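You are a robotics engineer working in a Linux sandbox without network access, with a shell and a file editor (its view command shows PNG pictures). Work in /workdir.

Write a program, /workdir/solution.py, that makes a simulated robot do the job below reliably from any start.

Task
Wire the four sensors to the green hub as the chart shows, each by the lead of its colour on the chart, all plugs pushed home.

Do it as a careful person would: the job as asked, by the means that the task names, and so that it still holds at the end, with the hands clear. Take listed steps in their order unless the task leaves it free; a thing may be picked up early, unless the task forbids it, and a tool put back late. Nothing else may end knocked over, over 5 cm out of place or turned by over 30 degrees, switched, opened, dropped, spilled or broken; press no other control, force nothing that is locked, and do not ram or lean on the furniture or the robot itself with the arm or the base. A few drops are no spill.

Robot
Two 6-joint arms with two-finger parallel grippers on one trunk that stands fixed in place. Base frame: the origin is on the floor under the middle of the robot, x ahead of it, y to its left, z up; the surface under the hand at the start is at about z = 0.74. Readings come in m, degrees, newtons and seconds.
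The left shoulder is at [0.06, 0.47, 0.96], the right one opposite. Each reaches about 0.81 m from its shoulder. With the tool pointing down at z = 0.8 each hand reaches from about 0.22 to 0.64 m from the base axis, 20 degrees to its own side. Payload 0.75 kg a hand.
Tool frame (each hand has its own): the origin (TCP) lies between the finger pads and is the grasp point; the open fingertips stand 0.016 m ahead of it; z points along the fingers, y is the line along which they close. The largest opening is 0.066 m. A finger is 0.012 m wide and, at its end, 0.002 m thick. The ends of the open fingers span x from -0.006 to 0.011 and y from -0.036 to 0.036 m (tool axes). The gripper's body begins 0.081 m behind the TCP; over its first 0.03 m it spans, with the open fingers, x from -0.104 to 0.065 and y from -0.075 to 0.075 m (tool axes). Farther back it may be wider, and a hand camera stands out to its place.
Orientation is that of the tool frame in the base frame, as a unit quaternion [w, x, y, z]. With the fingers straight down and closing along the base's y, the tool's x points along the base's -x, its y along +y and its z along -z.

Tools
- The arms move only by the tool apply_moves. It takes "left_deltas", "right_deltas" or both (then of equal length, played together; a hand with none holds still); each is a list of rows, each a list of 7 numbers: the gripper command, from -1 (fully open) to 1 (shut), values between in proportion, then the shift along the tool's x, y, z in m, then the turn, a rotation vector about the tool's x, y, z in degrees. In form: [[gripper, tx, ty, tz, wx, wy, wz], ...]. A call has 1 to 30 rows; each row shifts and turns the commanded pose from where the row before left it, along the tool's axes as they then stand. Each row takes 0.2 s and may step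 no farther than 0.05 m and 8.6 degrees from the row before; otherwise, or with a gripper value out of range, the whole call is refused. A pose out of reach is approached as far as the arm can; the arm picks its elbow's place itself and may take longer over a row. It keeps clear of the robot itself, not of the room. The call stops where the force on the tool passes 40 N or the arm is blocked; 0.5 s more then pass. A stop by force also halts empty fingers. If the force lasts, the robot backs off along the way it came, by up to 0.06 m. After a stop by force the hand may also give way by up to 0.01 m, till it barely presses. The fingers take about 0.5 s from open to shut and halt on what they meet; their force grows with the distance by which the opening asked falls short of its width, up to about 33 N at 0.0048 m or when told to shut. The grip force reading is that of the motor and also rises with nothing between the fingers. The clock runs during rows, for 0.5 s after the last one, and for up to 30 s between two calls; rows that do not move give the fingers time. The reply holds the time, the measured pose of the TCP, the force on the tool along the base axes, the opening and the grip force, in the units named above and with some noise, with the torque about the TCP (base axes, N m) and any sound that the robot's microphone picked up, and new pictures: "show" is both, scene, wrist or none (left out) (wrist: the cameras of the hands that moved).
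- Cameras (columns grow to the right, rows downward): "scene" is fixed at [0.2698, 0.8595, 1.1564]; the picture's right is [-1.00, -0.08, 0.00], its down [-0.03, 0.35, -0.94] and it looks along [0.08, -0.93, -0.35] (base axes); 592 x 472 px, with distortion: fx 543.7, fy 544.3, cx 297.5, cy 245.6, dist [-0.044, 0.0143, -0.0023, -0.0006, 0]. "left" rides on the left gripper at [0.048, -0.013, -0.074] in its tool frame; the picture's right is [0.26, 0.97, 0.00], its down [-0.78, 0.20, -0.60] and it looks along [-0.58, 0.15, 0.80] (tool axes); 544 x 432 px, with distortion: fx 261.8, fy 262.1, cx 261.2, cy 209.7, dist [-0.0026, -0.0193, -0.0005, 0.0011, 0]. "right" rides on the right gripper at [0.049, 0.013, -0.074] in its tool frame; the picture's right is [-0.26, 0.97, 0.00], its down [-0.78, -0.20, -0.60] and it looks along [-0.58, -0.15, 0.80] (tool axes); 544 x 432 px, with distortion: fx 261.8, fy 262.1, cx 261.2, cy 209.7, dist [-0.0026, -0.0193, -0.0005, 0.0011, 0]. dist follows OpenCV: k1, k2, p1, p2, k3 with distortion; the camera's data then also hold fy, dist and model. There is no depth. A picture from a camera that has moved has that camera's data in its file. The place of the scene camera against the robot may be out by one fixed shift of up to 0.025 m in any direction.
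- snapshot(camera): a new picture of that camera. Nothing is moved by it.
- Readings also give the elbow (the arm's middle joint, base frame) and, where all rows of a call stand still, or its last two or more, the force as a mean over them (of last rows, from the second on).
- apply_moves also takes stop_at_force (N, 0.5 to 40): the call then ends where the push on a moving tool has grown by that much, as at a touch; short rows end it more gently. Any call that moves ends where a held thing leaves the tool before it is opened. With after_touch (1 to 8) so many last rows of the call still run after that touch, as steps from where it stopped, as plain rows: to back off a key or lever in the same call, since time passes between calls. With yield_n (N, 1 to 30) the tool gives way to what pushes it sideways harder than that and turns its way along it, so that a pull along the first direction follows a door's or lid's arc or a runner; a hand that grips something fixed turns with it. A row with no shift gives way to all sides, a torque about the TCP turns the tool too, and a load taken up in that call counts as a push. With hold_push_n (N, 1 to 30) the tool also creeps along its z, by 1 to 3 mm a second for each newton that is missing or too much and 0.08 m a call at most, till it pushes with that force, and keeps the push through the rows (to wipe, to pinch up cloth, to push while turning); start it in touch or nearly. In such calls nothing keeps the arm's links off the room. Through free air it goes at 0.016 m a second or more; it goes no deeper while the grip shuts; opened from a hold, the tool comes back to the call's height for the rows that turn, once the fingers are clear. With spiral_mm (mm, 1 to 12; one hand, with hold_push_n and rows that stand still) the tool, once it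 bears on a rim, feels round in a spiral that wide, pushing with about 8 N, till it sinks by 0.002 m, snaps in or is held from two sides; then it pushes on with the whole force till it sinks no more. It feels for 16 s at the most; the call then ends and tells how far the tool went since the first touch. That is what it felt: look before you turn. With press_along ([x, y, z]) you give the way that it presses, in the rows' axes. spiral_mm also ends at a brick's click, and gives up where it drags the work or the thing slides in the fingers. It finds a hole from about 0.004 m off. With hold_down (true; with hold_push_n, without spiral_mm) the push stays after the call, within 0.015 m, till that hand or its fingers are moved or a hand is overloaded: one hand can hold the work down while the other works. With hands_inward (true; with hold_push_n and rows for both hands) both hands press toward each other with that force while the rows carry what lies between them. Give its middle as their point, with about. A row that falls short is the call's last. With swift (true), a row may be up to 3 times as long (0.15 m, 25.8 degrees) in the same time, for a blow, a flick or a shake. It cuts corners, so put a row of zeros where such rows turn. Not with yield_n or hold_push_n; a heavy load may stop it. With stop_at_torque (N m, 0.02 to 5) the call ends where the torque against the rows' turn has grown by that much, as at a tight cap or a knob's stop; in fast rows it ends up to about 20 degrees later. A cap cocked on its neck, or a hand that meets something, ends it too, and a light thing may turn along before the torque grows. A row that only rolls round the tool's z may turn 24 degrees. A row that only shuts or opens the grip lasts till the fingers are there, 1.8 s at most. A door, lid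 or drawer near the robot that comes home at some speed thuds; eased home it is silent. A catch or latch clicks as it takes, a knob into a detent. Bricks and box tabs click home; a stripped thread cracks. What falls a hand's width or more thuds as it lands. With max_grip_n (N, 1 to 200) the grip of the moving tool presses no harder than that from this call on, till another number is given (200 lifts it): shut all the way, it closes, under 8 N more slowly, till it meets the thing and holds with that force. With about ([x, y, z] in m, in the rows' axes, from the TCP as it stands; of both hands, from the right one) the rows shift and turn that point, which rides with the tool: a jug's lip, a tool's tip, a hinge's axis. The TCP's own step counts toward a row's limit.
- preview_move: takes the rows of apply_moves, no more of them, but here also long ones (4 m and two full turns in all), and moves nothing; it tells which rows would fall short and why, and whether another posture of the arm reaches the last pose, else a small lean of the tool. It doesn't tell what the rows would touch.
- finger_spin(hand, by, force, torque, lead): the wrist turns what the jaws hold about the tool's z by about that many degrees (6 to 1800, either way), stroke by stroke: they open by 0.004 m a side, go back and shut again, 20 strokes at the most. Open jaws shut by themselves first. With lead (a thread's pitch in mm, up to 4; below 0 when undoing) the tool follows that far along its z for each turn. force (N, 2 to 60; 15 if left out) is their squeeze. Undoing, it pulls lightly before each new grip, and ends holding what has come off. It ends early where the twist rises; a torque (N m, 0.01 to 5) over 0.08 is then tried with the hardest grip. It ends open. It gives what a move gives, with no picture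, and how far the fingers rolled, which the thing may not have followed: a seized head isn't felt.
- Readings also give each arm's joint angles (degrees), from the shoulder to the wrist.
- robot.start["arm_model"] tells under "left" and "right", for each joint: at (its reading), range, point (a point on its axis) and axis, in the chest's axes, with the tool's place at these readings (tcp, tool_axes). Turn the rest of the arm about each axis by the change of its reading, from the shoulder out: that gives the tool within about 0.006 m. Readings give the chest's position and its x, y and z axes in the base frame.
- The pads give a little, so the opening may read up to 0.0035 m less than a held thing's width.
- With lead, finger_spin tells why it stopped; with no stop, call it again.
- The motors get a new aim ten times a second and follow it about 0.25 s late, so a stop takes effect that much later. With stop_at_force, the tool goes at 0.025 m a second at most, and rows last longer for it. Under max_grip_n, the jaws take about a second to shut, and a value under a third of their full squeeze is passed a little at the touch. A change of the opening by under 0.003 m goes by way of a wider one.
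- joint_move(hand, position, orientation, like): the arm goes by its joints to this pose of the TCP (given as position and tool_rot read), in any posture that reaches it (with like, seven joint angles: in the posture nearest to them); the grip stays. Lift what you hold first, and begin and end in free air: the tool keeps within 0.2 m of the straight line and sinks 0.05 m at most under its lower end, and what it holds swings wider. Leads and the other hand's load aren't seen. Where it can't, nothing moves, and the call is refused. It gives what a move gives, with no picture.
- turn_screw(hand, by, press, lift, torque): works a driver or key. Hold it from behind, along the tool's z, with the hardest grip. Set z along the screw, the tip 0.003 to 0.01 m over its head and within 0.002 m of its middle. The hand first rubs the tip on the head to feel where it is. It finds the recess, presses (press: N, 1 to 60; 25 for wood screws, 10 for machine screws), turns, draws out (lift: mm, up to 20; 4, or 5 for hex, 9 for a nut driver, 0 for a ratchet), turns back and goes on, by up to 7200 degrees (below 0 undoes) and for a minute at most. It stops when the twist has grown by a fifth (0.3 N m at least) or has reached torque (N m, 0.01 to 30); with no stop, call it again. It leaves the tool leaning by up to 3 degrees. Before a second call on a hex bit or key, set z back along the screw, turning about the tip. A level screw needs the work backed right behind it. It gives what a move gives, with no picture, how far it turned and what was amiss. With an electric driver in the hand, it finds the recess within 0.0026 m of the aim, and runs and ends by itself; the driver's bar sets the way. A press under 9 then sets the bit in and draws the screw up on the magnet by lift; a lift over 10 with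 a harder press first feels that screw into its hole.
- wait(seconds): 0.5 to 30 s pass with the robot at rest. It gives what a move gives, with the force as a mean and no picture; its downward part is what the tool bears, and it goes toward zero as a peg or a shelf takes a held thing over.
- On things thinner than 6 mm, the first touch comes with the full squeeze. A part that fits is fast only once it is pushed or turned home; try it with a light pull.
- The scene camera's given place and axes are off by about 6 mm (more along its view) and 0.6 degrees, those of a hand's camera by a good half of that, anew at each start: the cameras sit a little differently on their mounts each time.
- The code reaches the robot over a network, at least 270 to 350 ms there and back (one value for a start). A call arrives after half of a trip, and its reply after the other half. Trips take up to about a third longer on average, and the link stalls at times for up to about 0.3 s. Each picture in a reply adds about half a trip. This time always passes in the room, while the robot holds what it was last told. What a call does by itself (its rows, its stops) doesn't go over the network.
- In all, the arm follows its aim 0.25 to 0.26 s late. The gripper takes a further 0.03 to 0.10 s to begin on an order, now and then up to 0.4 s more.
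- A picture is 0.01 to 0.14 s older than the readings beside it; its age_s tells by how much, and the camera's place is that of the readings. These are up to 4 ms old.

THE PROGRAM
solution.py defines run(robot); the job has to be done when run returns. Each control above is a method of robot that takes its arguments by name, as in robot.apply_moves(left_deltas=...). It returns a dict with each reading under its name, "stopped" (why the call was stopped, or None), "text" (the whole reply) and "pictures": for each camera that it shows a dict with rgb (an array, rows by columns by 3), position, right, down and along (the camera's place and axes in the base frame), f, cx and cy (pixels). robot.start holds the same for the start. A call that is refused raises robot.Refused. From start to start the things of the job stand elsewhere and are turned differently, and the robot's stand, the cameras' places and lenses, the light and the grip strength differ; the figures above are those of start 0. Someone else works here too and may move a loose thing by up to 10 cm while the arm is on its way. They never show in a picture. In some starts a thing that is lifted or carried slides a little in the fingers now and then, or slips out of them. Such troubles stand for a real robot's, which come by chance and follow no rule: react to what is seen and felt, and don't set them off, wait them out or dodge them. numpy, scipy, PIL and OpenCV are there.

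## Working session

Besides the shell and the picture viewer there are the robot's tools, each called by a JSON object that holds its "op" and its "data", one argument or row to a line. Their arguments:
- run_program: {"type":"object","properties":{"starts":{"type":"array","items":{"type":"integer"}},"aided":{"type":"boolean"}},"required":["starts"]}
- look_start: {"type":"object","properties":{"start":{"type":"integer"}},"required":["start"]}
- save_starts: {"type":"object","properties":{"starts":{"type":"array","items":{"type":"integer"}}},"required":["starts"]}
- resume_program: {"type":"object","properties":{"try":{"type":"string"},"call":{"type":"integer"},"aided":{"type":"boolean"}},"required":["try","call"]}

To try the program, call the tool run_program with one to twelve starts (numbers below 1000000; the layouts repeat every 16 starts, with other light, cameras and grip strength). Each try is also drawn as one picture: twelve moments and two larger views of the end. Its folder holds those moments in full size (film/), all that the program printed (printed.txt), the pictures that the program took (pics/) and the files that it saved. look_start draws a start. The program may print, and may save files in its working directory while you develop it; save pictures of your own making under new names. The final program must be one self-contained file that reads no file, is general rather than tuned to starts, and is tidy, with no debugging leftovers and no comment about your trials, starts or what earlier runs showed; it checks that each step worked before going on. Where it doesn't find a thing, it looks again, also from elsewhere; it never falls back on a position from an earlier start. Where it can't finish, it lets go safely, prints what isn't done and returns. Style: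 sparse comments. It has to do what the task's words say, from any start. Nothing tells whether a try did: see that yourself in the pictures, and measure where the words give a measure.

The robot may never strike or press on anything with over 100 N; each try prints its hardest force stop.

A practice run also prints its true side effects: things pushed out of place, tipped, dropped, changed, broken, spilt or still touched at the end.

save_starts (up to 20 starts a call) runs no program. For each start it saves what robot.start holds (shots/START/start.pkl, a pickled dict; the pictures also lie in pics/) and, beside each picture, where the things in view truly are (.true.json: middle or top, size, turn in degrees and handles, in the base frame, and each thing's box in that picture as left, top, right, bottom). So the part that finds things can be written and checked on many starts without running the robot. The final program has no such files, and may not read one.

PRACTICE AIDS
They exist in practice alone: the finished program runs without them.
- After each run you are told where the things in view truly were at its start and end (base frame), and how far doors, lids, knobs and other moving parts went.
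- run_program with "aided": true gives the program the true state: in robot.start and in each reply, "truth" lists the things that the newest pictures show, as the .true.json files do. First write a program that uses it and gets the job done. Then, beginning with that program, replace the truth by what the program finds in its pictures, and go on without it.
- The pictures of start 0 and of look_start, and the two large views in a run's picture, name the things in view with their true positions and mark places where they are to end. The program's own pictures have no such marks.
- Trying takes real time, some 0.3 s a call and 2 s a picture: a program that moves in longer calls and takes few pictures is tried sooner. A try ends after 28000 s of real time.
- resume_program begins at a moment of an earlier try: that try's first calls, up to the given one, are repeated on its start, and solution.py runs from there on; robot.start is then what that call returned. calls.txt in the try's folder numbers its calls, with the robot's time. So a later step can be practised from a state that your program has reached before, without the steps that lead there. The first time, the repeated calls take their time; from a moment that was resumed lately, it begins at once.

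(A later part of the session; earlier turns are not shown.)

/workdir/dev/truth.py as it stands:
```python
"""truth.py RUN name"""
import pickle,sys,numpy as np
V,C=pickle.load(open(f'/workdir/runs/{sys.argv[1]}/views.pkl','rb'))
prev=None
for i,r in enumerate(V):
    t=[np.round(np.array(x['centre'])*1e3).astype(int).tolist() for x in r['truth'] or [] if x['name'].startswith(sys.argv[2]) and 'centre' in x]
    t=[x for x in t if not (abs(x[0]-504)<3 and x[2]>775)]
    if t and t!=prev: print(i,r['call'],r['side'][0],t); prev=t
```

```bash
cd /workdir && cat src/45_job.py
```

```text
# ---------------------------------------------------------------- the job

# Places to look from: x, y and z as in Hand.ahead, then yaw, pitch and roll.
SURVEY = ((-0.15, 0.06, 0.18, 0, 25, 0), (-0.09, 0.10, 0.10, 0, 22, 20), (-0.14, 0.06, 0.11, 25, 5, 0),
          (-0.13, 0.16, 0.11, -70, 15, 0), (-0.16, 0.32, 0.14, -85, 0, 0))
# Yaw, pitch and roll of the hand for a steep look at a seated plug.
CLOSE_LOOKS = ((-60, 15, 0), (0, 8, 18), (-35, 12, 8))
PLUG_WIDTHS, CABLE_WIDTHS = (0.011, 0.0158), (0.0004, 0.005)


class Job:
    def __init__(self, robot):
        self.robot = robot
        rail = rail_guess([View(pic) for pic in robot.start['pictures'].values()])
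        self.hands = [Hand(robot, side, rail) for side in ('left', 'right')]
        self.bench, self.chart = Bench(rail), Chart()
        self.planner = Planner(self.hands, self.bench)
        self.wanted, self.active, self.checked = None, None, set()
        self.searches, self.reseats = Counter(), Counter()

    # Looking

    def other(self):
        return self.hands[self.active is self.hands[0]]

    def use(self, hand):
        if self.active is not hand:
            self.hands[hand is self.hands[0]].park()
            self.active = hand

    def look(self, hand, T):
        hand.travel(T, show='wrist')
        view = hand.see()
        self.bench.note(view)
        if not self.wanted:
            self.chart.note(view)
        return view

    def survey(self, hand, seek=None, stray=False):
        """Looks the table over, or only till a plug of the colour sought shows; with stray, from new places."""
        self.use(hand)
        hand.opening = OPEN
        for place in SURVEY:
            T = hand.ahead(*(place + stray * self.planner.dice.uniform(-1, 1, 6) * [0.04, 0.06, 0.01, 35, 12, 10]))
            if not (seek and self.bench.loose[seek]) and self.planner.strain(hand, [T], OPEN) < np.inf:
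                self.look(hand, T)

    def search(self, colour):
        """Looks for a lead's loose plug, with each hand in turn, and then where its cable goes out of sight."""
        before = self.searches[colour]
        self.searches[colour] += 1
        self.survey(self.other() if before else self.active, colour, stray=before > 1)
        end = self.bench.hidden_end(colour, self.planner.dice) if before and not self.bench.loose[colour] else None
        if end is None:
            return
        for hand, yaw in product((self.active, self.other()), self.planner.dice.permutation([0, 45, -45, 90, -90])):
            T = pose([min(end[0, 3], -0.04), end[1, 3], 0.1], yaw, 5)
            if self.planner.strain(hand, [T], OPEN) < np.inf:
                self.use(hand)
                view = self.look(hand, T)
                self.bench.loose[colour] = self.bench.loose[colour] or [Plug(colour, end, 1.2, view, hidden=True)]
                return

    def read_chart(self):
        for side, pitch in ((0.04, 50), (0.15, 50), (-0.06, 42), (0.1, 34)):
            for hand in (self.active, self.other()):
                self.wanted = self.chart.wiring()
                T = pose([-0.13, side * hand.sign, 0.23], 0, pitch)
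                if not self.wanted and hand.joints(T) is not None:
                    self.use(hand)
                    self.look(hand, T)
        self.wanted = self.chart.wiring()

    def find_again(self, plug, view):
        """The plug as the newest picture shows it."""
        fresh = [p for p in self.bench.loose[plug.colour] if p.view is view and p.distance(plug) < 0.03
                 and p.T[:3, 0] @ plug.T[:3, 0] > 0.7]
        if not fresh:
            self.bench.forget(plug)
            raise Trouble(f'the {plug.colour} plug is no longer where it was seen')
        return min(fresh, key=plug.distance)

    def refit(self, hand, view, colour, loose=False):
        """Measures where the plug sits in the fingers."""
        spread = (0.003, 0.001, 0.002, 1e-4, 0.1, 0.015) if loose else (0.002, 0.0007, 0.0008, 1e-4, 0.06, 0.012)
        T0 = hand.tool() @ hand.held
        fits = [fit_plug(view, colour, T0, s, held=True) for s in (spread, (0.002, 0.0007, 0.0004, 1e-4, 0.008, 0.012))]
        if max(share for _, share in fits) < 0.8:
            fits += [fit_plug(view, colour, T0 @ step([x, 0, 0, 0, a, 0]), spread, held=True)
                     for x in (-0.008, -0.004, 0, 0.004, 0.008) for a in (-0.25, 0, 0.25)]
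        merits = [share - 0.015 * max(np.degrees(abs(gap(T0, T)[4])) - 3, 0) for T, share in fits]
        merits[0] += 0.03
        T, share = fits[np.argmax(merits)]
        if share < 0.6 or not hand.spans(PLUG_WIDTHS):
            raise Trouble(f'the {colour} plug does not sit well in the fingers')
        hand.held = inv(hand.tool()) @ T

    # Handling

    def dive(self, hand, T):
        """Goes down to just above T with the fingers shut, so that no arched cable gets between them."""
        hand.grasp(0.002, hold=2)
        hand.go(shifted(T, z=0.06), above(T, 0.03), above(T, 0.021))
        hand.grasp(0.028, show='wrist')
        return hand.see()

    @staticmethod
    def land(hand, T, opening):
        hand.opening = opening
        hand.go(above(T, 0.011))
        hand.go(T, free=False)

    def pick(self, move):
        hand, colour = move.hand, move.plug.colour
        hand.opening = 0.04
        move.plug.fails += 1
        move.plug = self.find_again(move.plug, self.look(hand, shifted(move.grip.tool(level(move.plug.T)), z=0.065)))
        grip = self.planner.best_grip(hand, move.plug, move.grip.pitch, move.kind)[1]
        if grip is None:
            raise Trouble(f'the {colour} plug cannot be gripped where it lies now')
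        T = grip.tool(level(move.plug.T))
        view = self.dive(hand, T)
        for _ in range(3):
            self.bench.note(view, [colour])
            move.plug = self.find_again(move.plug, view)
            T, before = grip.tool(level(move.plug.T)), T
            if np.linalg.norm(T[:3, 3] - before[:3, 3]) < 0.006:
                break
            hand.go(above(T, 0.021), show='wrist')
            view = hand.see()
        self.land(hand, T, grip.opening)
        hand.grasp(0)
        if not hand.spans(PLUG_WIDTHS):
            raise Trouble(f'the fingers did not close on the {colour} plug alone')
        along = (inv(hand.tool() @ grip.held) @ move.plug.T)[0, 3]
        hand.held = grip.held @ frame(p=[along, 0, 0])
        hand.go(shifted(hand.tool(), z=0.015), shifted(T, x=min(-0.055 - T[0, 3], 0), z=0.05), show='wrist')
        view = hand.see()
        if overlaid(view, colour, hand.tool() @ hand.held) > 0.06:
            move.plug.fails += 2
            hand.go(shifted(T, z=0.015))
            hand.go(T, free=False)
            hand.let_go()
            raise Trouble(f'a cable lies across the {colour} plug')
        self.bench.stir(colour)
        self.refit(hand, view, colour, loose=True)

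    def lay(self, move):
        """Puts the held plug down where it can be taken up again."""
        hand = move.hand
        spot = self.planner.best_spot(hand, move.plug, hand.held, move.y, self.planner.seats(move.y))[1]
        if spot is None:
            spot = level(hand.tool() @ hand.held)
            spot[0, 3] = min(spot[0, 3], -0.11)
        T = spot @ inv(hand.held)
        T = shifted(T, z=max(0.001 - gripper(T, hand.width)[:, 2].min(), 0.0005))
        hand.travel(shifted(T, z=0.015))
        hand.go(T, free=False)
        hand.let_go()

    def relay(self, move):
        self.pick(move)
        self.lay(move)
        self.step_back(move.hand)

    def tug(self, move):
        """Draws a plug out by its cable from under other things or from where no hand can take it."""
        hand, plug = move.hand, move.plug
        hand.opening = 0.04
        self.look(hand, shifted(self.tug_pose(hand, plug)[0], z=0.075))
        plug = min(self.bench.loose[plug.colour], key=plug.distance, default=plug)
        T, pull = self.tug_pose(hand, plug)
        self.bench.note(self.dive(hand, T), [])
        between = np.array([(x, y, 0.016) for x in (-0.004, 0.004, 0.012) for y in (-0.002, 0, 0.002)])
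        shown, aside = max((self.bench.paint(apply(T, between + y * EY), [plug.colour]).mean() - abs(y), y)
                           for y in np.arange(-8, 9) / 1000)
        if shown < 0.3:
            raise Trouble(f'the {plug.colour} cable is not where it was seen')
        T = T @ frame(p=[0, aside, 0])
        self.land(hand, T, 0.024)
        hand.grasp(0.001)
        if not hand.spans(CABLE_WIDTHS):
            raise Trouble(f'the fingers did not close on the {plug.colour} cable alone')
        hand.go(shifted(T, z=0.012), free=False, show='wrist')
        if pinched(hand.see(), hand.tool()) != [plug.colour]:
            raise Trouble(f'the fingers do not hold the {plug.colour} cable alone')
        self.bench.stir(plug.colour)
        hand.go(*(shifted(T, *(d + 0.002 * EZ)) for d in pull), free=False)
        hand.let_go(0.02)
        self.step_back(hand)

    def tug_pose(self, hand, plug):
        _, _, T, pull = self.planner.best_tug(plug, [hand])
        if T is None:
            raise Trouble(f'the {plug.colour} cable cannot be gripped')
        return T, pull

    def step_back(self, hand):
        hand.opening = 0.05
        self.look(hand, shifted(hand.tool(), z=max(0.09 - hand.tool()[2, 3], 0)))

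    def connect(self, move):
        hand, colour, y = move.hand, move.plug.colour, move.y
        self.pick(move)
        self.planner.misses[y, hand, move.grip.pitch] += 1
        roll = self.planner.best_roll(hand, y, hand.held)[1]
        if roll is None:
            raise Trouble(f'the {colour} plug cannot reach its socket as it is held')

        def aim(x):
            return socket_pose(y, x, roll) @ inv(hand.held)

        hand.travel(aim(-0.044), show='wrist')
        for _ in range(3):
            self.refit(hand, hand.see(), colour, loose=True)
            hand.go(aim(-0.033))
            hand.go(aim(-0.024), show='wrist')
            self.refit(hand, hand.see(), colour)
            if clearance(aim(HOME_X), hand.width, self.bench.seated) < 0.001:
                raise Trouble(f'the {colour} plug has slid too far in the fingers')
            if self.push(hand, colour, y, aim(-0.024), (-0.021, -0.018, -0.015, -0.012, -0.009, -0.0065, -0.004, -0.002)):
                self.bench.seated[y] = colour
                hand.let_go(0.024)
                return self.check(y)
            if not hand.spans(PLUG_WIDTHS):
                raise Trouble(f'the {colour} plug has slipped out of the fingers')
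            hand.go(aim(-0.044), show='wrist')
        raise Trouble(f'the {colour} plug does not go into its socket')

    def push(self, hand, colour, y, T, stations=()):
        """Steers the pin to the socket and presses harder step by step till it snaps in. False if it doesn't."""
        socket, trim = np.array([0, y, SOCKET_Z]), np.zeros(3)

        def tip():
            return apply(hand.tool() @ hand.held, TIP * EX) - socket

        def advance(x, force, **options):
            p = socket + x * EX + trim - T[:3, :3] @ apply(hand.held, TIP * EX)
            return hand.press(frame(T[:3, :3], p), force * EX, socket, **options)

        hand.brace(shifted(hand.tool(), x=0.02))
        for x in stations:
            looking = x in (-0.015, -0.004)
            if not advance(x, 0, hold=int(looking), show='wrist' if looking else 'none'):
                return False
            if looking:
                self.refit(hand, hand.see(), colour)
            trim -= 0.5 * (tip() - x * EX)
        if stations and np.hypot(*tip()[1:]) > 0.002:
            return False
        force, snaps = 1.0, hand.sounds['snap']
        while hand.sounds['snap'] == snaps:
            depth = tip()[0]
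            trim[1:] -= 0.3 * tip()[1:] * (depth > 0.004)
            if force > 24 or (force > 8 and depth < 0.0025):
                return False
            if not advance(min(depth + 0.004, HOME_X + 0.001), force, hold=0) and hand.sounds['snap'] == snaps:
                return False
            force += np.clip((37 - np.linalg.norm(hand.force)) / 2.5, 1, 3.5)
        hand.press(hand.tool(), 2 * EX, socket, hold=0)
        return True

    # Checking

    def inspect(self, y, view):
        """How far the plug in the socket at y stands out from home; None if the picture shows none there."""
        fits = [fit_plug(view, self.wanted[y], socket_pose(y, HOME_X - out), (0.003, 0.0005, 0.0005, 1e-4, 0.02, 0.02))
                for out in (0, 0.005, 0.01)]
        T, share = max(fits, key=lambda f: f[1])
        return HOME_X - TIP - T[0, 3] if share > 0.45 else None

    def check(self, y):
        """Looks at the plug in the socket at y, from up to three places, and pushes it home if it stands out."""
        out = None
        for yaw, pitch, roll in CLOSE_LOOKS:
            poses = {hand: pose([-0.035, y, 0.09], hand.sign * yaw, pitch, hand.sign * roll) for hand in self.hands}
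            cost, hand = least(*((self.planner.strain(h, [T], 0.06) + 2 * (h is not self.active), h) for h, T in poses.items()))
            if out is None and cost < np.inf:
                self.use(hand)
                hand.opening = 0.06
                hand.travel(poses[hand], show='wrist')
                view = hand.see()
                out = self.inspect(y, view) if view.anchored else None
        if out is None:
            del self.bench.seated[y]
            raise Trouble(f'the {self.wanted[y]} plug is not in its socket')
        if out > min(0.0005 + 0.0007 * self.reseats[y], 0.002):
            self.reseat(y, out)
        else:
            self.checked.add(y)

    def reseat(self, y, out):
        self.reseats[y] += 1
        seats = self.planner.seats(y)
        if not seats:
            raise Trouble(f'the {self.wanted[y]} plug stands out of its socket and cannot be gripped')
        _, hand, pitch = seats[0]
        self.planner.misses[y, hand, pitch] += 1
        held, plug = Grip(pitch, 0).held, socket_pose(y, HOME_X - out)
        T = socket_pose(y, HOME_X - out, self.planner.best_roll(hand, y, held)[1]) @ inv(held)
        self.use(hand)
        hand.opening = 0.026
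        hand.travel(T @ frame(p=[0, 0, -0.035]), show='wrist')
        hand.see()
        for back in (0.018, 0.008, 0):
            hand.go(T @ frame(p=[0, 0, -back]), free=back > 0)
        hand.grasp(0)
        hand.held = inv(hand.tool()) @ plug
        try:
            self.push(hand, self.wanted[y], y, hand.tool())
        finally:
            hand.let_go(0.024)

    # The whole

    def recover(self, move):
        """Gets the working hand empty and clear of the bench."""
        hand = self.active
        if move and hand.held is not None and hand.width > 0.008:
            with self.guard():
                if apply(hand.tool() @ hand.held, TIP * EX)[0] > -0.01 and hand.tool()[2, 3] > 0.035:
                    hand.go(shifted(hand.tool(), x=-0.03), free=False)
                self.lay(move)
        with self.guard():
            if hand.held is not None or hand.tool()[2, 3] < 0.03:
                hand.let_go()
        with self.guard():
            self.step_back(hand)

    @contextmanager
    def guard(self, then=lambda: None):
        try:
            yield
        except (Trouble, self.robot.Refused) as trouble:
            print(trouble)
            then()

    def carry_out(self, move):
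        colour, self.checked = move.plug.colour, set()
        self.planner.tries[colour][move.kind] += 1
        self.planner.last = colour, move.y
        self.use(move.hand)
        getattr(self, move.kind)(move)
        self.searches[colour] = 0
        if move.kind == 'connect':
            self.planner.tries[colour].clear()

    def wire(self):
        """Works till nothing is left to do. All plugs are checked at the end, and whenever one is heard to come out."""
        pops = 0
        for rounds_left in range(160, 0, -1):
            move = self.planner.next_move(self.wanted, self.active)
            lost = [colour for colour in self.bench.lost() if self.searches[colour] < (2 if move else 10)]
            unchecked = set(self.bench.seated) - self.checked
            heard = sum(hand.sounds['pop'] for hand in self.hands)
            pops = pops if unchecked else heard
            with self.guard(lambda: self.recover(move)):
                if rounds_left < 20 or heard > pops or not (lost or self.bench.plugs()):
                    if not unchecked:
                        return
                    self.check(max(unchecked, key=lambda y: y * self.active.sign))
                elif lost:
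                    self.search(lost[0])
                elif move:
                    self.carry_out(move)
                else:
                    self.bench.stir(self.bench.plugs()[0].colour)

    def run(self):
        for hand in self.hands:
            if self.active:
                hand.rebase(self.active.base)
            with self.guard():
                self.survey(hand)
        self.bench.rail = inv(self.active.base)
        with self.guard():
            self.read_chart()
        if self.wanted:
            self.wire()
        for hand in sorted(self.hands, key=lambda h: h is not self.active):
            with self.guard():
                hand.park()
        self.report()

    def report(self):
        if not self.wanted:
            return print('Not done: the chart could not be read, so nothing was wired.')
        names = {**{y: f'hub port {n}' for n, y in PORTS.items()}, **{y: f'the {c} sensor' for c, y in SENSORS.items()}}
        for y, colour in self.wanted.items():
            if y not in self.bench.seated:
                print(f'Not done: the {colour} lead is not plugged into {names[y]}.')
            elif y not in self.checked:
                print(f'Not done: the {colour} plug in {names[y]} was not seen to be home.')
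        if len(self.checked) == len(self.wanted):
            print('All eight plugs are home.')


def run(robot):
    Job(robot).run()
```

```bash
cd /workdir && ls runs | tail -20 && cat dev/dbg.py && cat dev/sum.sh dev/seg.sh dev/build.sh dev/ed.py dev/show2.py dev/replay.py dev/drop.py
```

```text
015_start34
015_start36
015_start37
015_start38
017_start37
017_start38
018_start35
018_start37
019_start39
019_start40
019_start41
019_start42
019_start43
019_start44
020_start45
020_start46
020_start47
020_start48
020_start49
020_start50


# ---- development hooks
import pickle as _pickle, time as _time, traceback as _tb
np.set_printoptions(precision=1, suppress=True, linewidth=190)
_LOG = open('dbg.txt', 'w', buffering=1); _VIEWS = []; _CALLS = []; _T0 = _time.time()
def dbg(*a): print(f'[{len(_CALLS):3d} {_time.time()-_T0:4.0f}s]', *a, file=_LOG)
class Recorder:
    def __init__(s, robot): s.robot, s.start, s.Refused = robot, robot.start, robot.Refused
    def __getattr__(s, name):
        f = getattr(s.robot, name)
        def call(**kw):
            r = f(**kw); _CALLS.append((name, kw, {k: v for k, v in r.items() if k != 'pictures'}))
            if r.get('heard') or r.get('stopped'): dbg('   !!', r.get('heard'), r.get('stopped'))
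            return r
        return call
def _wrap(cls, name, before=None, after=None):
    f = getattr(cls, name)
    def g(self, *a, **k):
        if before: before(self, *a, **k)
        r = f(self, *a, **k)
        if after: after(r, self, *a, **k)
        return r
    setattr(cls, name, g)
def _pp(T): return f'{T[:3,3]*1e3} h{heading(T[:,0]):.0f} el{np.degrees(T[2,0]):.0f}'
def _seen(v, h, *a, **k):
    pic = dict(h.reply['pictures'][h.side]); pic['rgb'] = cv2.imencode('.png', np.asarray(pic['rgb'], np.uint8))[1]
    v.no = len(_VIEWS)
    _VIEWS.append(dict(pic=pic, T=v.T, eye=h.eye, lens=h.lens, width=h.width, truth=h.reply.get('truth'), q=h.q, side=h.side, held=h.held, base=h.base, tool=h.tool(), call=len(_CALLS), edges=v.edges if v.anchored else None))
    dbg(f'   view {v.no} {h.side} edges', v.anchored and len(v.edges), 'corr', (v.T[:3,3] - (inv(h.local) @ v.T)[:3,3]) * 1e3)
_wrap(Hand, 'see', after=_seen)
def _went(r, h, *P, **k):
    T = P[-1]; dbg('   go', T[:3,3]*1e3, h.angles(T), 'err', (h.tool()[:3,3]-T[:3,3])*1e3, np.degrees(gap(T, h.tool())[3:]), 'F', h.force, 'w', round(h.width*1e3,1))
_wrap(Hand, 'go', after=_went)
def _pressed(r, h, T, F, pt, **k):
    dbg('   press', round(F[0],1), 'tip', (apply(h.tool() @ h.held, TIP*EX) - pt)*1e3, 'F', h.force)
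_wrap(Hand, 'press', after=_pressed)
def _noted(r, b, v, colours=LEADS):
    dbg('      plugs', '; '.join(f'{c[0]}{"*" if p.view is v else ""} {p.T[0,3]*1e3:.0f},{p.T[1,3]*1e3:.0f} h{heading(p.T[:,0]):.0f} t{p.trust:.1f}' for c in colours for p in b.loose[c]))
_wrap(Bench, 'note', after=_noted)
def _doing(m):
    g = m and m.grip
    dbg('PLAN', m and f"{m.kind} {m.hand.side[0]} {m.plug.colour} {m.plug.T[0,3]*1e3:.0f},{m.plug.T[1,3]*1e3:.0f} h{heading(m.plug.T[:,0]):.0f} f{m.plug.fails}{'H' * m.plug.hidden} y{m.y*1e3:.0f}", f'p{g.pitch} r{g.roll} a{g.along*1e3:.0f} o{g.opening*1e3:.0f}' if g else '')
_wrap(Hand, 'grasp', after=lambda r, h, *a, **k: dbg('   grasp', a[0], 'w', round(h.width*1e3,1)))
def _refitted(r, j, h, v, colour, *a, **k):
    T = h.tool() @ h.held; _VIEWS[v.no]['fit'] = (colour, T)
    dbg('      held', h.held[:3,3]*1e3, f'pitch {np.degrees(np.arctan2(h.held[2,0], -h.held[0,0])):.1f}', 'tip', apply(T, TIP*EX)*1e3 - [0,0,SOCKET_Z*1e3], f'h{heading(T[:,0]):.1f} el{np.degrees(T[2,0]):.1f}')
_wrap(Job, 'refit', after=_refitted)
_wrap(Job, 'inspect', after=lambda r, j, y, v: dbg('   INSPECT', y, r and round(r*1e3,1)))
_wrap(Job, 'search', before=lambda j, c: dbg('SEARCH', c, j.searches[c]))
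_wrap(Bench, 'hidden_end', after=lambda T, b, c, d: dbg('   HIDDEN', c, T is not None and _pp(T)))
_wrap(Job, 'tug_pose', after=lambda r, j, h, p: dbg('   tugpose', r[0][:3,3]*1e3, h.angles(r[0]), 'pull', np.round(r[1][-1]*1e3)))
_wrap(Job, 'carry_out', before=lambda j, m: _doing(m))
for _n in ('reseat', 'pick', 'lay', 'recover', 'survey', 'push', 'read_chart'):
    _wrap(Job, _n, before=lambda *a, _n=_n, **k: dbg(' ' + _n))
_print = print
def print(*a, **k):
    _print(*a, **k)
    if 'file' not in k: dbg('PRINT', *a)
_run = run
def run(robot):
    try: _run(Recorder(robot))
    except Exception: dbg(_tb.format_exc()); raise
    finally:
        dbg('END'); _pickle.dump((_VIEWS, _CALLS), open('views.pkl', 'wb'))
#!/bin/bash
grep -E "PLAN|SEARCH|HIDDEN|PRINT|!!|END|reseat|Error" /workdir/runs/$1/dbg.txt | grep -v "snap None" | sed -E 's/\[ *([0-9]+) +[0-9]+s\] */\1 /; s/PLAN //; s/PRINT the /  # /; s/ plug is no longer where it was seen/ GONE/; s/the fingers did not close on//' | cut -c1-${2:-90}
#!/bin/bash
# seg.sh RUN from to [pattern to drop]
awk -v a=$2 -v b=$3 '{s=$0; sub(/^\[ */,"",s); n=s+0; if (n>=a && n<=b) print}' /workdir/runs/$1/dbg.txt | grep -vE "${4:-plugs}" | sed -E 's/\[ *([0-9]+) +[0-9]+s\] */\1 /; s/  +/ /g; s/\[ /[/g' | cut -c1-${5:-150}
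#!/bin/bash
cd /workdir; cat src/*.py "$@" > solution.py
def sub(p,*pairs):
    s=open(p).read()
    for a,b in zip(pairs[::2],pairs[1::2]):
        assert s.count(a)==1,(p,a,s.count(a)); s=s.replace(a,b)
    open(p,'w').write(s)
def cut(p,a,b,new):
    s=open(p).read(); i=s.index(a); j=s.index(b,i) if b else len(s); open(p,'w').write(s[:i]+new+s[j:])
"""show2.py RUN:view,view RUN:view ..."""
exec(open('/workdir/dev/show.py').read().split("if __name__")[0])
ims=[];names=[]
for a in sys.argv[1:]:
    run,ks=a.split(':'); V,C=load(run)
    for k in ks.split(','):
        r=V[int(k)]; v=mkview(r); im=cv2.imdecode(r['pic']['rgb'],1)[:,:,::-1].copy()
        if 'fit' in r:
            for part in (BODY,RELIEF,PIN): dots(im,v.project(apply(r['fit'][1],outline(v,r['fit'][1],part)[0])),(0,255,0),r=0)
        ims.append(im); names.append(k)
montage(ims,min(3,len(ims)),'/workdir/out/a.png',0.9 if len(ims)>3 else 1,names)
"""replay.py RUN call[,call] : bench maps, traces and cable ends at these calls"""
exec(open('/workdir/dev/show.py').read().split("if __name__")[0])
import re
def seats(run):
    out=[];last=None
    for l in open(glob.glob(f'/workdir/runs/{run}*')[0]+'/dbg.txt'):
        m=re.search(r'PLAN connect . (\w+) .* y(-?\d+)',l)
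        if m: last=(int(m[2])/1000,m[1])
        if 'snap' in l and last: out.append((int(l[1:].split()[0]),*last))
    return out
COL={'yellow':(0,220,255),'pink':(200,80,255),'teal':(200,200,0),'black':(255,255,255)}
def hands(run,r):
    class R: start=pickle.load(open(glob.glob('/workdir/shots/*/start.pkl')[0],'rb'))
    H=[Hand(R,s,inv(r['base'])) for s in ('left','right')]
    return H
def draw(b,pl,S=2):
    im=np.zeros((*b.SHAPE,3),np.float32)+40
    for c in LEADS: m=b.maps[c][...,None]; im=im*(1-m)+m*np.array(COL[c])*0.75
    im=cv2.resize(im.astype(np.uint8),None,fx=S,fy=S,interpolation=cv2.INTER_NEAREST)
    px=lambda P:((np.asarray(P)[...,1::-1]-b.CORNER[::-1])/b.CELL+.5)*S
    for p in b.plugs():
        a,t=px(apply(p.T,[(-0.013,0,0),(TIP,0,0)])).astype(int); cv2.arrowedLine(im,tuple(map(int,a)),tuple(map(int,t)),(0,0,255),1,tipLength=0.3)
        for s,T in b.trace(p): dots(im,px(T[:3,3]),(0,255,0),r=1)
        c,h,T,pull=pl.best_tug(p,pl.hands)
        if h:
            g=apply(T,[0.004,0,0.015]); a,t=px([g,g+pull[-1]]).astype(int); cv2.arrowedLine(im,tuple(map(int,a)),tuple(map(int,t)),(255,128,0),2,tipLength=0.15)
        print('  ',p.colour,round(c,1),h and (h.side,h.angles(T).round()))
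    for c in LEADS:
        if b.missing(c)==1 and (T:=b.hidden_end(c,np.random.default_rng(0))) is not None: cv2.circle(im,tuple(map(int,px(T[:3,3]))),7,COL[c],1)
    return im[::-1,::-1][:,110:-110].copy()
def replay(run,calls,back=14):
    V,C=load(run); S=seats(run)
    for call in calls:
        b=Bench(inv(V[-1]['base'])); ks=[k for k,r in enumerate(V) if r['call']<=call and r['held'] is None][-back:]
        for k in ks:
            r=V[k]
            for n,y,c in S:
                if n<=r['call'] and y not in b.seated: b.seated[y]=c; b.stir(c)
            b.note(mkview(r))
        yield call,b,V[ks[-1]]
if __name__=='__main__':
    ims=[];names=[]
    for a in sys.argv[1:]:
        run,calls=a.split(':')
        for call,b,r in replay(run,map(int,calls.split(','))):
            t=time.time(); pl=Planner(hands(run,r),b); ims.append(draw(b,pl)); names.append(f'{run} {call}'); print(run,call,round(time.time()-t,2),b.lost())
    montage(ims,2,'/workdir/out/a.png',1.0,names)

# ---- fault injection: the free end of each anchored lead is once let go beyond the table's edge
_DROP = set(LEADS)
_carry = Job.carry_out
def _drop(self, move):
    c = move.plug.colour
    if c not in _DROP or not self.bench.anchors(c) or move.kind == 'tug': return _carry(self, move)
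    h = move.hand; self.use(h); self.pick(move); _DROP.discard(c)
    y = self.bench.anchors(c)[0]; yaw, pitch, _ = h.angles(h.tool())
    for yy in (y - 0.08 * np.sign(y), y, y - 0.12 * np.sign(y), y + 0.05 * np.sign(y)):
        T = pose([-0.305, yy, 0.03], h.sign * -100, 5)
        if h.joints(T) is not None: break
    h.go(shifted(h.tool(), z=0.03), shifted(T, z=0.05), T); h.let_go(); self.planner.last = None
    raise Trouble(f'(dropped {c})')
Job.carry_out = _drop
```

```bash
cd /workdir && dev/sum.sh 020_start47 170 | head -90
```

```text
15 connect r black -180,-94 h72 f0 y-255 p18 r0 a0 o28
42 SEARCH black 0
47 connect l pink -188,67 h-106 f0 y255 p18 r10 a0 o20
58   # pink plug does not sit well in the fingers
61 connect r teal -68,-33 h121 f0 y-63 p26 r10 a0 o28
92 SEARCH teal 0
93 tug l pink -194,62 h-105 f0 y255 
107 SEARCH pink 0
110 connect l pink -172,118 h-110 f0 y255 p18 r0 a0 o28
138 SEARCH pink 0
141 tug l yellow -90,85 h-50 f0 y-155 
153 relay l yellow -135,142 h-49 f0 y-155 p26 r-18 a-4 o20
166 connect r yellow -141,6 h-48 f0 y-155 p10 r0 a4 o28
176   # yellow plug does not sit well in the fingers
179 connect r yellow -137,4 h-52 f0 y-155 p10 r-10 a0 o28
206 SEARCH yellow 0
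207 relay r teal -89,-27 h54 f0 y155 p26 r0 a-4 o28
220 connect l teal -105,50 h38 f0 y155 p18 r0 a-4 o24
249 connect r black -183,-54 h75 f0 y-21 p26 r0 a0 o28
252   # black GONE
253 SEARCH black 1
261 HIDDEN black [-273.9 -333.6    7.5] h-88 el0
265 connect l pink -165,-15 h-110 f0 y21 p18 r0 a4 o28
292 connect l yellow -27,207 h60 f0 y63 p10 r18 a4 o28
318 SEARCH black 2
325 HIDDEN black [-274.  -164.     7.5] h-93 el0
326 tug r black -274,-164 h-93 f0H y-21 
327   # black cable cannot be gripped
328 SEARCH black 3
335 HIDDEN black [-23.8 415.    7.5] h0 el0
337 tug l black -24,415 h0 f0H y-21 
344   # fingers did not close on the black cable alone
347 tug l black -24,415 h0 f0H y-21 
351   # black cable is not where it was seen
352 tug l black -24,415 h0 f0H y-21 
359   # fingers did not close on the black cable alone
362 tug l black -24,415 h0 f0H y-21 
366   # black cable is not where it was seen
367 tug l black -24,415 h0 f0H y-21 
371   # black cable is not where it was seen
372 tug l black -24,415 h0 f0H y-21 
376   # black cable is not where it was seen
377 tug l black -24,415 h0 f0H y-21 
384   # fingers did not close on the black cable alone
387 tug l black -24,415 h0 f0H y-21 
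394   # fingers did not close on the black cable alone
397 tug l black -24,415 h0 f0H y-21 
404   # fingers did not close on the black cable alone
407 tug l black -24,415 h0 f0H y-21 
414   # fingers did not close on the black cable alone
417 tug l black -24,415 h0 f0H y-21 
424   # fingers did not close on the black cable alone
427 tug l black -24,415 h0 f0H y-21 
431   # black cable is not where it was seen
432 tug l black -24,415 h0 f0H y-21 
436   # black cable is not where it was seen
437 tug l black -24,415 h0 f0H y-21 
444   # fingers did not close on the black cable alone
447 tug l black -24,415 h0 f0H y-21 
454   # fingers did not close on the black cable alone
457 tug l black -24,415 h0 f0H y-21 
461   # black cable is not where it was seen
462 tug l black -24,415 h0 f0H y-21 
469   # fingers did not close on the black cable alone
471 !! None stopped in row 4 (left hand): the force on the tool passed its limit at 40 N (the readings are from after the stop); the commanded pose is now the measured on
471   # left hand was stopped: stopped in row 4 (left hand): the force on the tool passed its limit at 40 N (the readings are from after the stop); the commanded pose is 
472 tug l black -24,415 h0 f0H y-21 
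476   # black cable is not where it was seen
477 tug l black -24,415 h0 f0H y-21 
484   # fingers did not close on the black cable alone
487 tug l black -24,415 h0 f0H y-21 
494   # fingers did not close on the black cable alone
497 tug l black -24,415 h0 f0H y-21 
501   # black cable is not where it was seen
502 tug l black -24,415 h0 f0H y-21 
506   # black cable is not where it was seen
507 tug l black -24,415 h0 f0H y-21 
511   # black cable is not where it was seen
512 tug l black -24,415 h0 f0H y-21 
516   # black cable is not where it was seen
517 tug l black -24,415 h0 f0H y-21 
524   # fingers did not close on the black cable alone
527 tug l black -24,415 h0 f0H y-21 
534   # fingers did not close on the black cable alone
537 tug l black -24,415 h0 f0H y-21 
541   # black cable is not where it was seen
542 tug l black -24,415 h0 f0H y-21 
546   # black cable is not where it was seen
547 tug l black -24,415 h0 f0H y-21 
551   # black cable is not where it was seen
```

```bash
cd /workdir && dev/sum.sh 020_start47 120 | tail -22; dev/seg.sh 020_start47 246 336 "go |press|grasp|held" 150 | head -80; python3 dev/truth.py 020_start47 "black plug" | awk 'NR%6==0' | head -30
```

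```text
707 tug l black -24,415 h0 f0H y-21 
711   # black cable is not where it was seen
712 tug l black -24,415 h0 f0H y-21 
719   # fingers did not close on the black cable alone
722 tug l black -24,415 h0 f0H y-21 
726   # black cable is not where it was seen
727 tug l black -24,415 h0 f0H y-21 
731   # black cable is not where it was seen
732 tug l black -24,415 h0 f0H y-21 
736   # black cable is not where it was seen
737 tug l black -24,415 h0 f0H y-21 
738   # black cable cannot be gripped
739 tug l black -24,415 h0 f0H y-21 
746   # fingers did not close on the black cable alone
749 tug l black -24,415 h0 f0H y-21 
753   # black cable is not where it was seen
754 SEARCH black 4
760 connect r black -249,-47 h96 f0 y-21 p18 r-10 a0 o28
765   # right hand was stopped: out of reach
766 connect r black -250,-42 h96 f1 y-21 p26 r0 a0 o28
806 PRINT All eight plugs are home.
806 END
249 view 86 left edges 172 corr [-0.4 -0.2 -0. ]
249 INSPECT 0.155 -0.8
249 PLAN connect r black -183,-54 h75 f0 y-21 p26 r0 a0 o28
251 pick
252 view 87 right edges 49 corr [0.2 -0.2 0. ]
252 plugs y -41,86 h11 t1.8; p* -164,-3 h-109 t1.5; p -202,104 h-78 t0.9; b -183,-54 h75 t1.4
252 PRINT the black plug is no longer where it was seen
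252 recover
253 view 88 right edges 72 corr [-0. -0.2 0.1]
253 plugs y -41,86 h11 t1.8; p* -164,-3 h-109 t1.4; p -202,104 h-78 t0.9
253 SEARCH black 1
253 survey
257 view 89 left edges 204 corr [-0.3 0.2 0.1]
257 plugs y -41,86 h11 t1.8; y* -27,209 h60 t1.7; p -164,-3 h-109 t1.4; p -202,104 h-78 t0.9
258 view 90 left edges 205 corr [-0.2 0.2 0.2]
258 plugs y -27,209 h60 t1.7; y -41,86 h11 t1.4; p -164,-3 h-109 t1.4; p -202,104 h-78 t0.9
259 view 91 left edges 140 corr [-0.1 -0.3 0.2]
259 plugs y* -26,210 h60 t1.7; y -41,86 h11 t0.9; p -164,-3 h-109 t1.4; p -202,104 h-78 t0.9
260 view 92 left edges 98 corr [-0.4 -0.4 -0.5]
260 plugs y* -27,207 h60 t1.8; p -164,-3 h-109 t1.4; p -202,104 h-78 t0.9
261 view 93 left edges 48 corr [0. -0.3 -0.1]
261 plugs y* -27,207 h60 t1.8; p* -165,-15 h-110 t1.5; p -202,104 h-78 t0.9
261 HIDDEN black [-273.9 -333.6 7.5] h-88 el0
265 view 94 right edges False corr [-0.1 -0.1 0.3]
265 plugs y -27,207 h60 t1.8; p -165,-15 h-110 t1.5; p -202,104 h-78 t0.9
265 PLAN connect l pink -165,-15 h-110 f0 y21 p18 r0 a4 o28
266 pick
267 view 95 left edges False corr [0.2 -0.3 0.1]
267 plugs y -27,207 h60 t1.8; p* -166,-13 h-108 t1.9; p -202,104 h-78 t0.9; b -274,-334 h-88 t1.0
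270 view 96 left edges False corr [0.2 -0.3 0.1]
270 plugs p* -166,-13 h-109 t1.9; p -202,104 h-78 t0.9
274 view 97 left edges False corr [0.2 -0.3 0.1]
275 view 98 left edges 61 corr [0.1 0.3 -0.1]
277 view 99 left edges 55 corr [0.2 0.1 -0.1]
277 push
280 view 100 left edges 44 corr [-0.5 0.7 0.1]
284 view 101 left edges 34 corr [0.1 0.4 -0. ]
288 !! snap None
292 view 102 left edges 231 corr [-0.1 0.6 0. ]
292 INSPECT 0.021 -0.4
292 PLAN connect l yellow -27,207 h60 f0 y63 p10 r18 a4 o28
292 pick
293 view 103 left edges 92 corr [0. -0.2 0.7]
293 plugs y* -48,206 h48 t1.8; y -27,207 h60 t1.3; b -274,-334 h-88 t1.0
296 view 104 left edges 49 corr [0.3 -0. 0.6]
296 plugs y* -48,206 h48 t1.9; y -27,207 h60 t0.9
300 view 105 left edges 43 corr [0.2 -0.2 0.4]
301 view 106 left edges 35 corr [0.1 0. 0.1]
303 view 107 left edges 57 corr [0.4 -0. -0. ]
303 push
306 view 108 left edges 52 corr [0.3 0. 0.2]
310 view 109 left edges 49 corr [0.1 0.2 0.1]
314 !! snap None
318 view 110 left edges 210 corr [-0. 0.1 -0. ]
318 INSPECT 0.063 -0.3
318 SEARCH black 2
318 survey
321 view 111 right edges 319 corr [-0.3 -0.1 -0.1]
321 plugs 
322 view 112 right edges 225 corr [0.3 -0.3 -0. ]
322 plugs 
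323 view 113 right edges 160 corr [-0.2 -0.4 0.2]
323 plugs 
324 view 114 right edges False corr [-0. -0.4 0.2]
324 plugs 
325 view 115 right edges 67 corr [-0.1 0.4 -0. ]
325 plugs 
325 HIDDEN black [-274. -164. 7.5] h-93 el0
326 view 116 right edges 178 corr [0. -0.1 0. ]
326 plugs 
326 PLAN tug r black -274,-164 h-93 f0H y-21 
326 tugpose [-263.4 -262.6 16.6] [-45. 2. 0.] pull [166. 167. 28.]
327 view 117 right edges False corr [0. -0.1 0. ]
327 plugs b -274,-164 h-93 t1.0
327 PRINT the black cable cannot be gripped
327 recover
328 view 118 right edges False corr [0. -0.1 0. ]
328 plugs b -274,-164 h-93 t1.0
328 SEARCH black 3
328 survey
16 33 r [[329, -73, 748], [489, -265, 783]]
70 190 r [[319, -80, 748]]
82 231 l [[278, -44, 748]]
316 777 r [[469, -30, 782]]
```

```bash
cd /workdir && python3 dev/show2.py 020_start47:87,111,113,114,115,117; grep -n "SEARCH black 4" -A14 runs/020_start47/dbg.txt | cut -c1-150
```

```text
1719:[754 1674s] SEARCH black 4
1720-[754 1674s]  survey
1721-[755 1677s]    go [-211.2  387.3  239.1] [ 1.3 -0.  -0. ] err [ 1.1 -0.6  4.9] [-0.1 -1.2 -0.6] F [ 1.9  0.8 -9.6] w 50.1
1722-[756 1679s]    go [-126.4 -100.8  170.5] [12.5 18.6 -8.4] err [ 2.  -1.8 -8.6] [1.2 1.  0.1] F [ -8.  -10.8  -0.4] w 66.0
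1723-[756 1679s]    view 304 right edges 199 corr [-0.1  0.2 -0.1]
1724-[756 1679s]       plugs 
1725-[757 1681s]    go [-124.1 -161.1  105.6] [-20.1  25.7 -23.2] err [-3.7  3.1 -0.2] [-0.6  0.8 -0.3] F [0.4 0.8 2.9] w 66.0
1726-[757 1681s]    view 305 right edges 232 corr [ 0.3 -0.   0. ]
1727-[757 1681s]       plugs 
1728-[758 1683s]    go [-158.7 -119.7  117. ] [ 2.5 -5.1  1.3] err [ 0.9 -1.8 -0.9] [0.3 0.1 0.1] F [-11.  -13.3   0.2] w 66.0
1729-[758 1684s]    view 306 right edges 203 corr [-0.   0.2  0.2]
1730-[758 1684s]       plugs 
1731-[759 1686s]    go [-128.3 -169.5  112.2] [102.2  14.1   2.1] err [-1.  -0.3 -0.8] [-0.1  0.2 -0.1] F [-10.   -7.6   1.1] w 66.0
1732-[759 1686s]    view 307 right edges 43 corr [0.  0.1 0.1]
1733-[759 1686s]       plugs 
```

View /workdir/out/a.png

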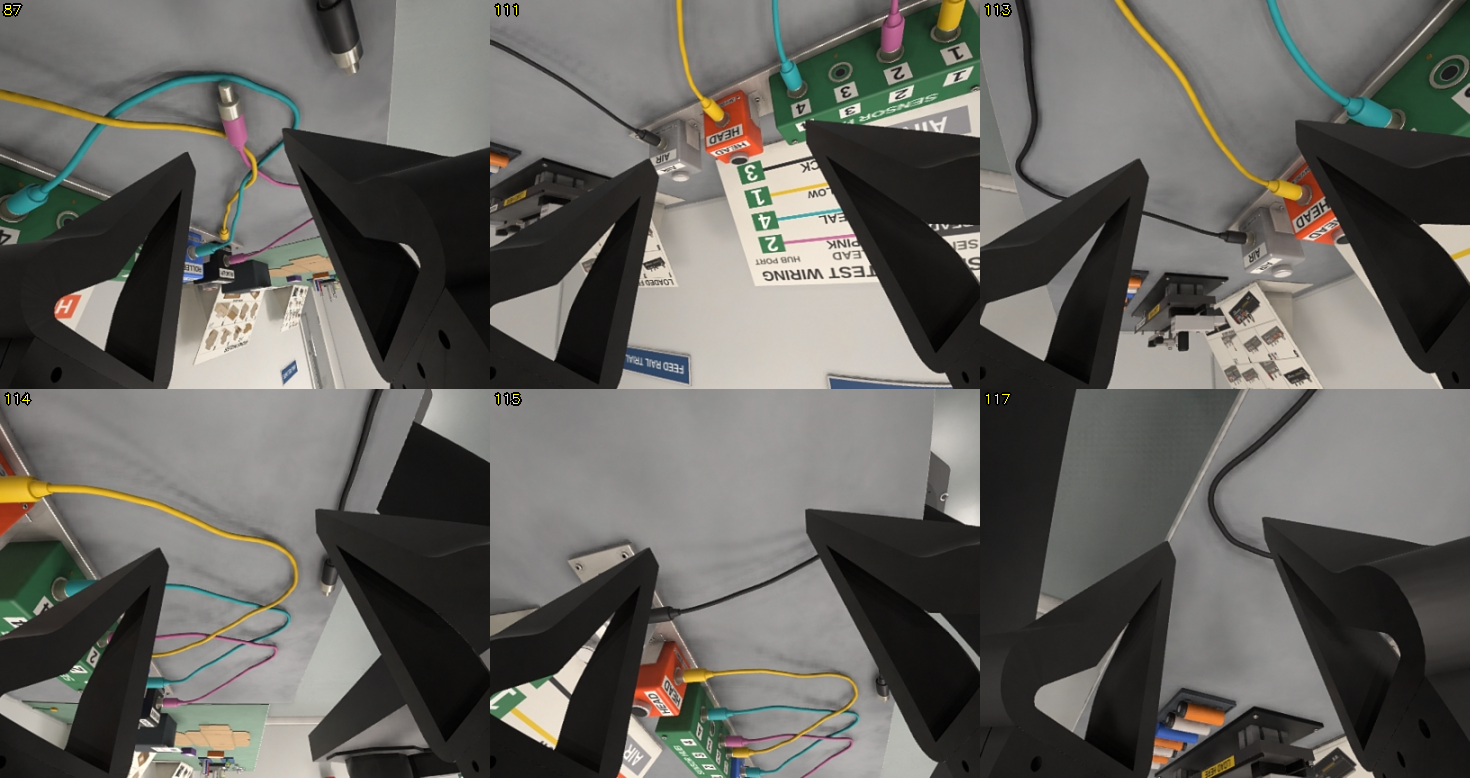

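```bash
cd /workdir && dev/sum.sh 020_start48 110 | sed -n 1,200p | awk '$1>=200' ; python3 dev/truth.py 020_start48 "pink plug" | awk '$2>=250 && $2<=520' | cut -c1-100
```

```text
203 SEARCH pink 0
208 tug l pink -266,226 h136 f0 y21 
220 SEARCH pink 0
223 relay r teal -108,-101 h128 f0 y155 p10 r0 a0 o28
239 connect l teal -113,-138 h-6 f0 y-63 p26 r0 a0 o28
268 SEARCH teal 0
269 relay r teal -77,-88 h48 f0 y155 p26 r0 a0 o28
284 tug l yellow -66,104 h-54 f0 y63 
299 connect l yellow -148,111 h-47 f0 y63 p18 r10 a8 o20
326 SEARCH yellow 0
327 connect l teal -131,-48 h4 f0 y155 p18 r0 a8 o28
355 tug l yellow -74,-7 h-56 f0 y-155 
367 SEARCH yellow 0
370 relay l yellow -175,-28 h-109 f0 y-155 p2 r0 a0 o28
383 connect r yellow -190,-45 h-68 f0 y-155 p10 r-10 a0 o28
426 connect l black -156,-92 h62 f0 y-21 p18 r10 a8 o28
455 connect l pink -223,120 h154 f0 y21 p18 r0 a0 o28
456   # pink GONE
457 SEARCH pink 1
468 HIDDEN pink [-259.9  204.8    7.5] h-139 el0
472 tug l pink -260,205 h-139 f0H y21 
484 connect l pink -201,261 h116 f0 y21 p10 r0 a0 o28
511 !! pop, pop None
513   # pink plug is not in its socket
517   # pink plug is not in its socket
520 reseat
533 !! None stopped in row 1 (left hand): the force on the tool passed its limit at 40 N (the readings are fro
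542 SEARCH pink 0
547 SEARCH pink 1
551 SEARCH pink 2
558 HIDDEN pink [-29.5 -15.9   7.5] h-88 el0
561 tug l pink -30,-16 h-88 f0H y21 
565   # pink cable is not where it was seen
566 tug l pink -32,-15 h-90 f0 y21 
577 !! pop None
581   # teal plug is not in its socket
585 !! None stopped in row 7 (left hand): the force on the tool passed its limit at 40 N (the readings are fro
585   # left hand was stopped: stopped in row 7 (left hand): the force on the tool passed its limit at 40 N (t
591 SEARCH pink 0
596 SEARCH pink 1
600 SEARCH teal 0
605 connect l teal -157,200 h72 f0 y155 p10 r0 a0 o28
633 tug l pink -24,182 h124 f0 y255 
641   # fingers do not hold the pink cable alone
644 tug l pink -24,182 h124 f0 y255 
656 SEARCH pink 0
657 relay l pink -97,99 h156 f0 y255 p2 r0 a-4 o28
672 relay l pink -41,-4 h-67 f0 y255 p26 r-18 a0 o28
673   # pink plug cannot be gripped where it lies now
674 relay l pink -39,-4 h-56 f1 y255 p26 r-18 a-4 o28
675   # pink plug cannot be gripped where it lies now
676 connect l pink -134,-74 h-14 f0 y255 p26 r0 a-4 o28
685 !! None stopped in row 12 (left hand): the force on the tool passed its limit at 40 N (the readings are fr
685   # left hand was stopped: stopped in row 12 (left hand): the force on the tool passed its limit at 40 N (
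687 !! None stopped in row 5 (left hand): the held thing left the tool; the commanded pose is now the measured
687   # left hand was stopped: stopped in row 5 (left hand): the held thing left the tool; the commanded pose 
690 connect l pink -42,-22 h6 f0 y255 p18 r0 a-4 o24
691   # pink GONE
692 connect l pink -137,-5 h-124 f0 y255 p18 r0 a8 o28
719 SEARCH pink 0
720 SEARCH pink 1
723 tug l pink -45,13 h-40 f0 y21 
732   # fingers did not close on the pink cable alone
735 connect l pink -52,24 h-14 f0 y21 p18 r0 a0 o24
764 reseat
781 reseat
792 !! None stopped in row 1 (left hand): the force on the tool passed its limit at 40 N (the readings are fro
799 reseat
818 PRINT All eight plugs are home.
818 END
124 291 l [[289, 216, 748]]
125 295 l [[281, 215, 748]]
126 299 l [[236, 228, 537]]
127 300 l [[239, 247, 534]]
128 303 l [[235, 251, 534]]
129 307 l [[235, 253, 536]]
130 308 l [[236, 254, 536]]
185 480 l [[233, 260, 550]]
186 484 l [[318, 357, 748]]
187 485 l [[313, 374, 748]]
188 488 l [[309, 374, 748]]
189 492 l [[312, 372, 801]]
190 493 l [[450, 124, 769]]
191 495 l [[471, 109, 781]]
192 498 l [[479, 111, 783]]
193 502 l [[490, 111, 782]]
194 511 l [[493, 54, 753], [464, 256, 754]]
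195 512 l [[496, 65, 748], [469, 257, 753]]
```

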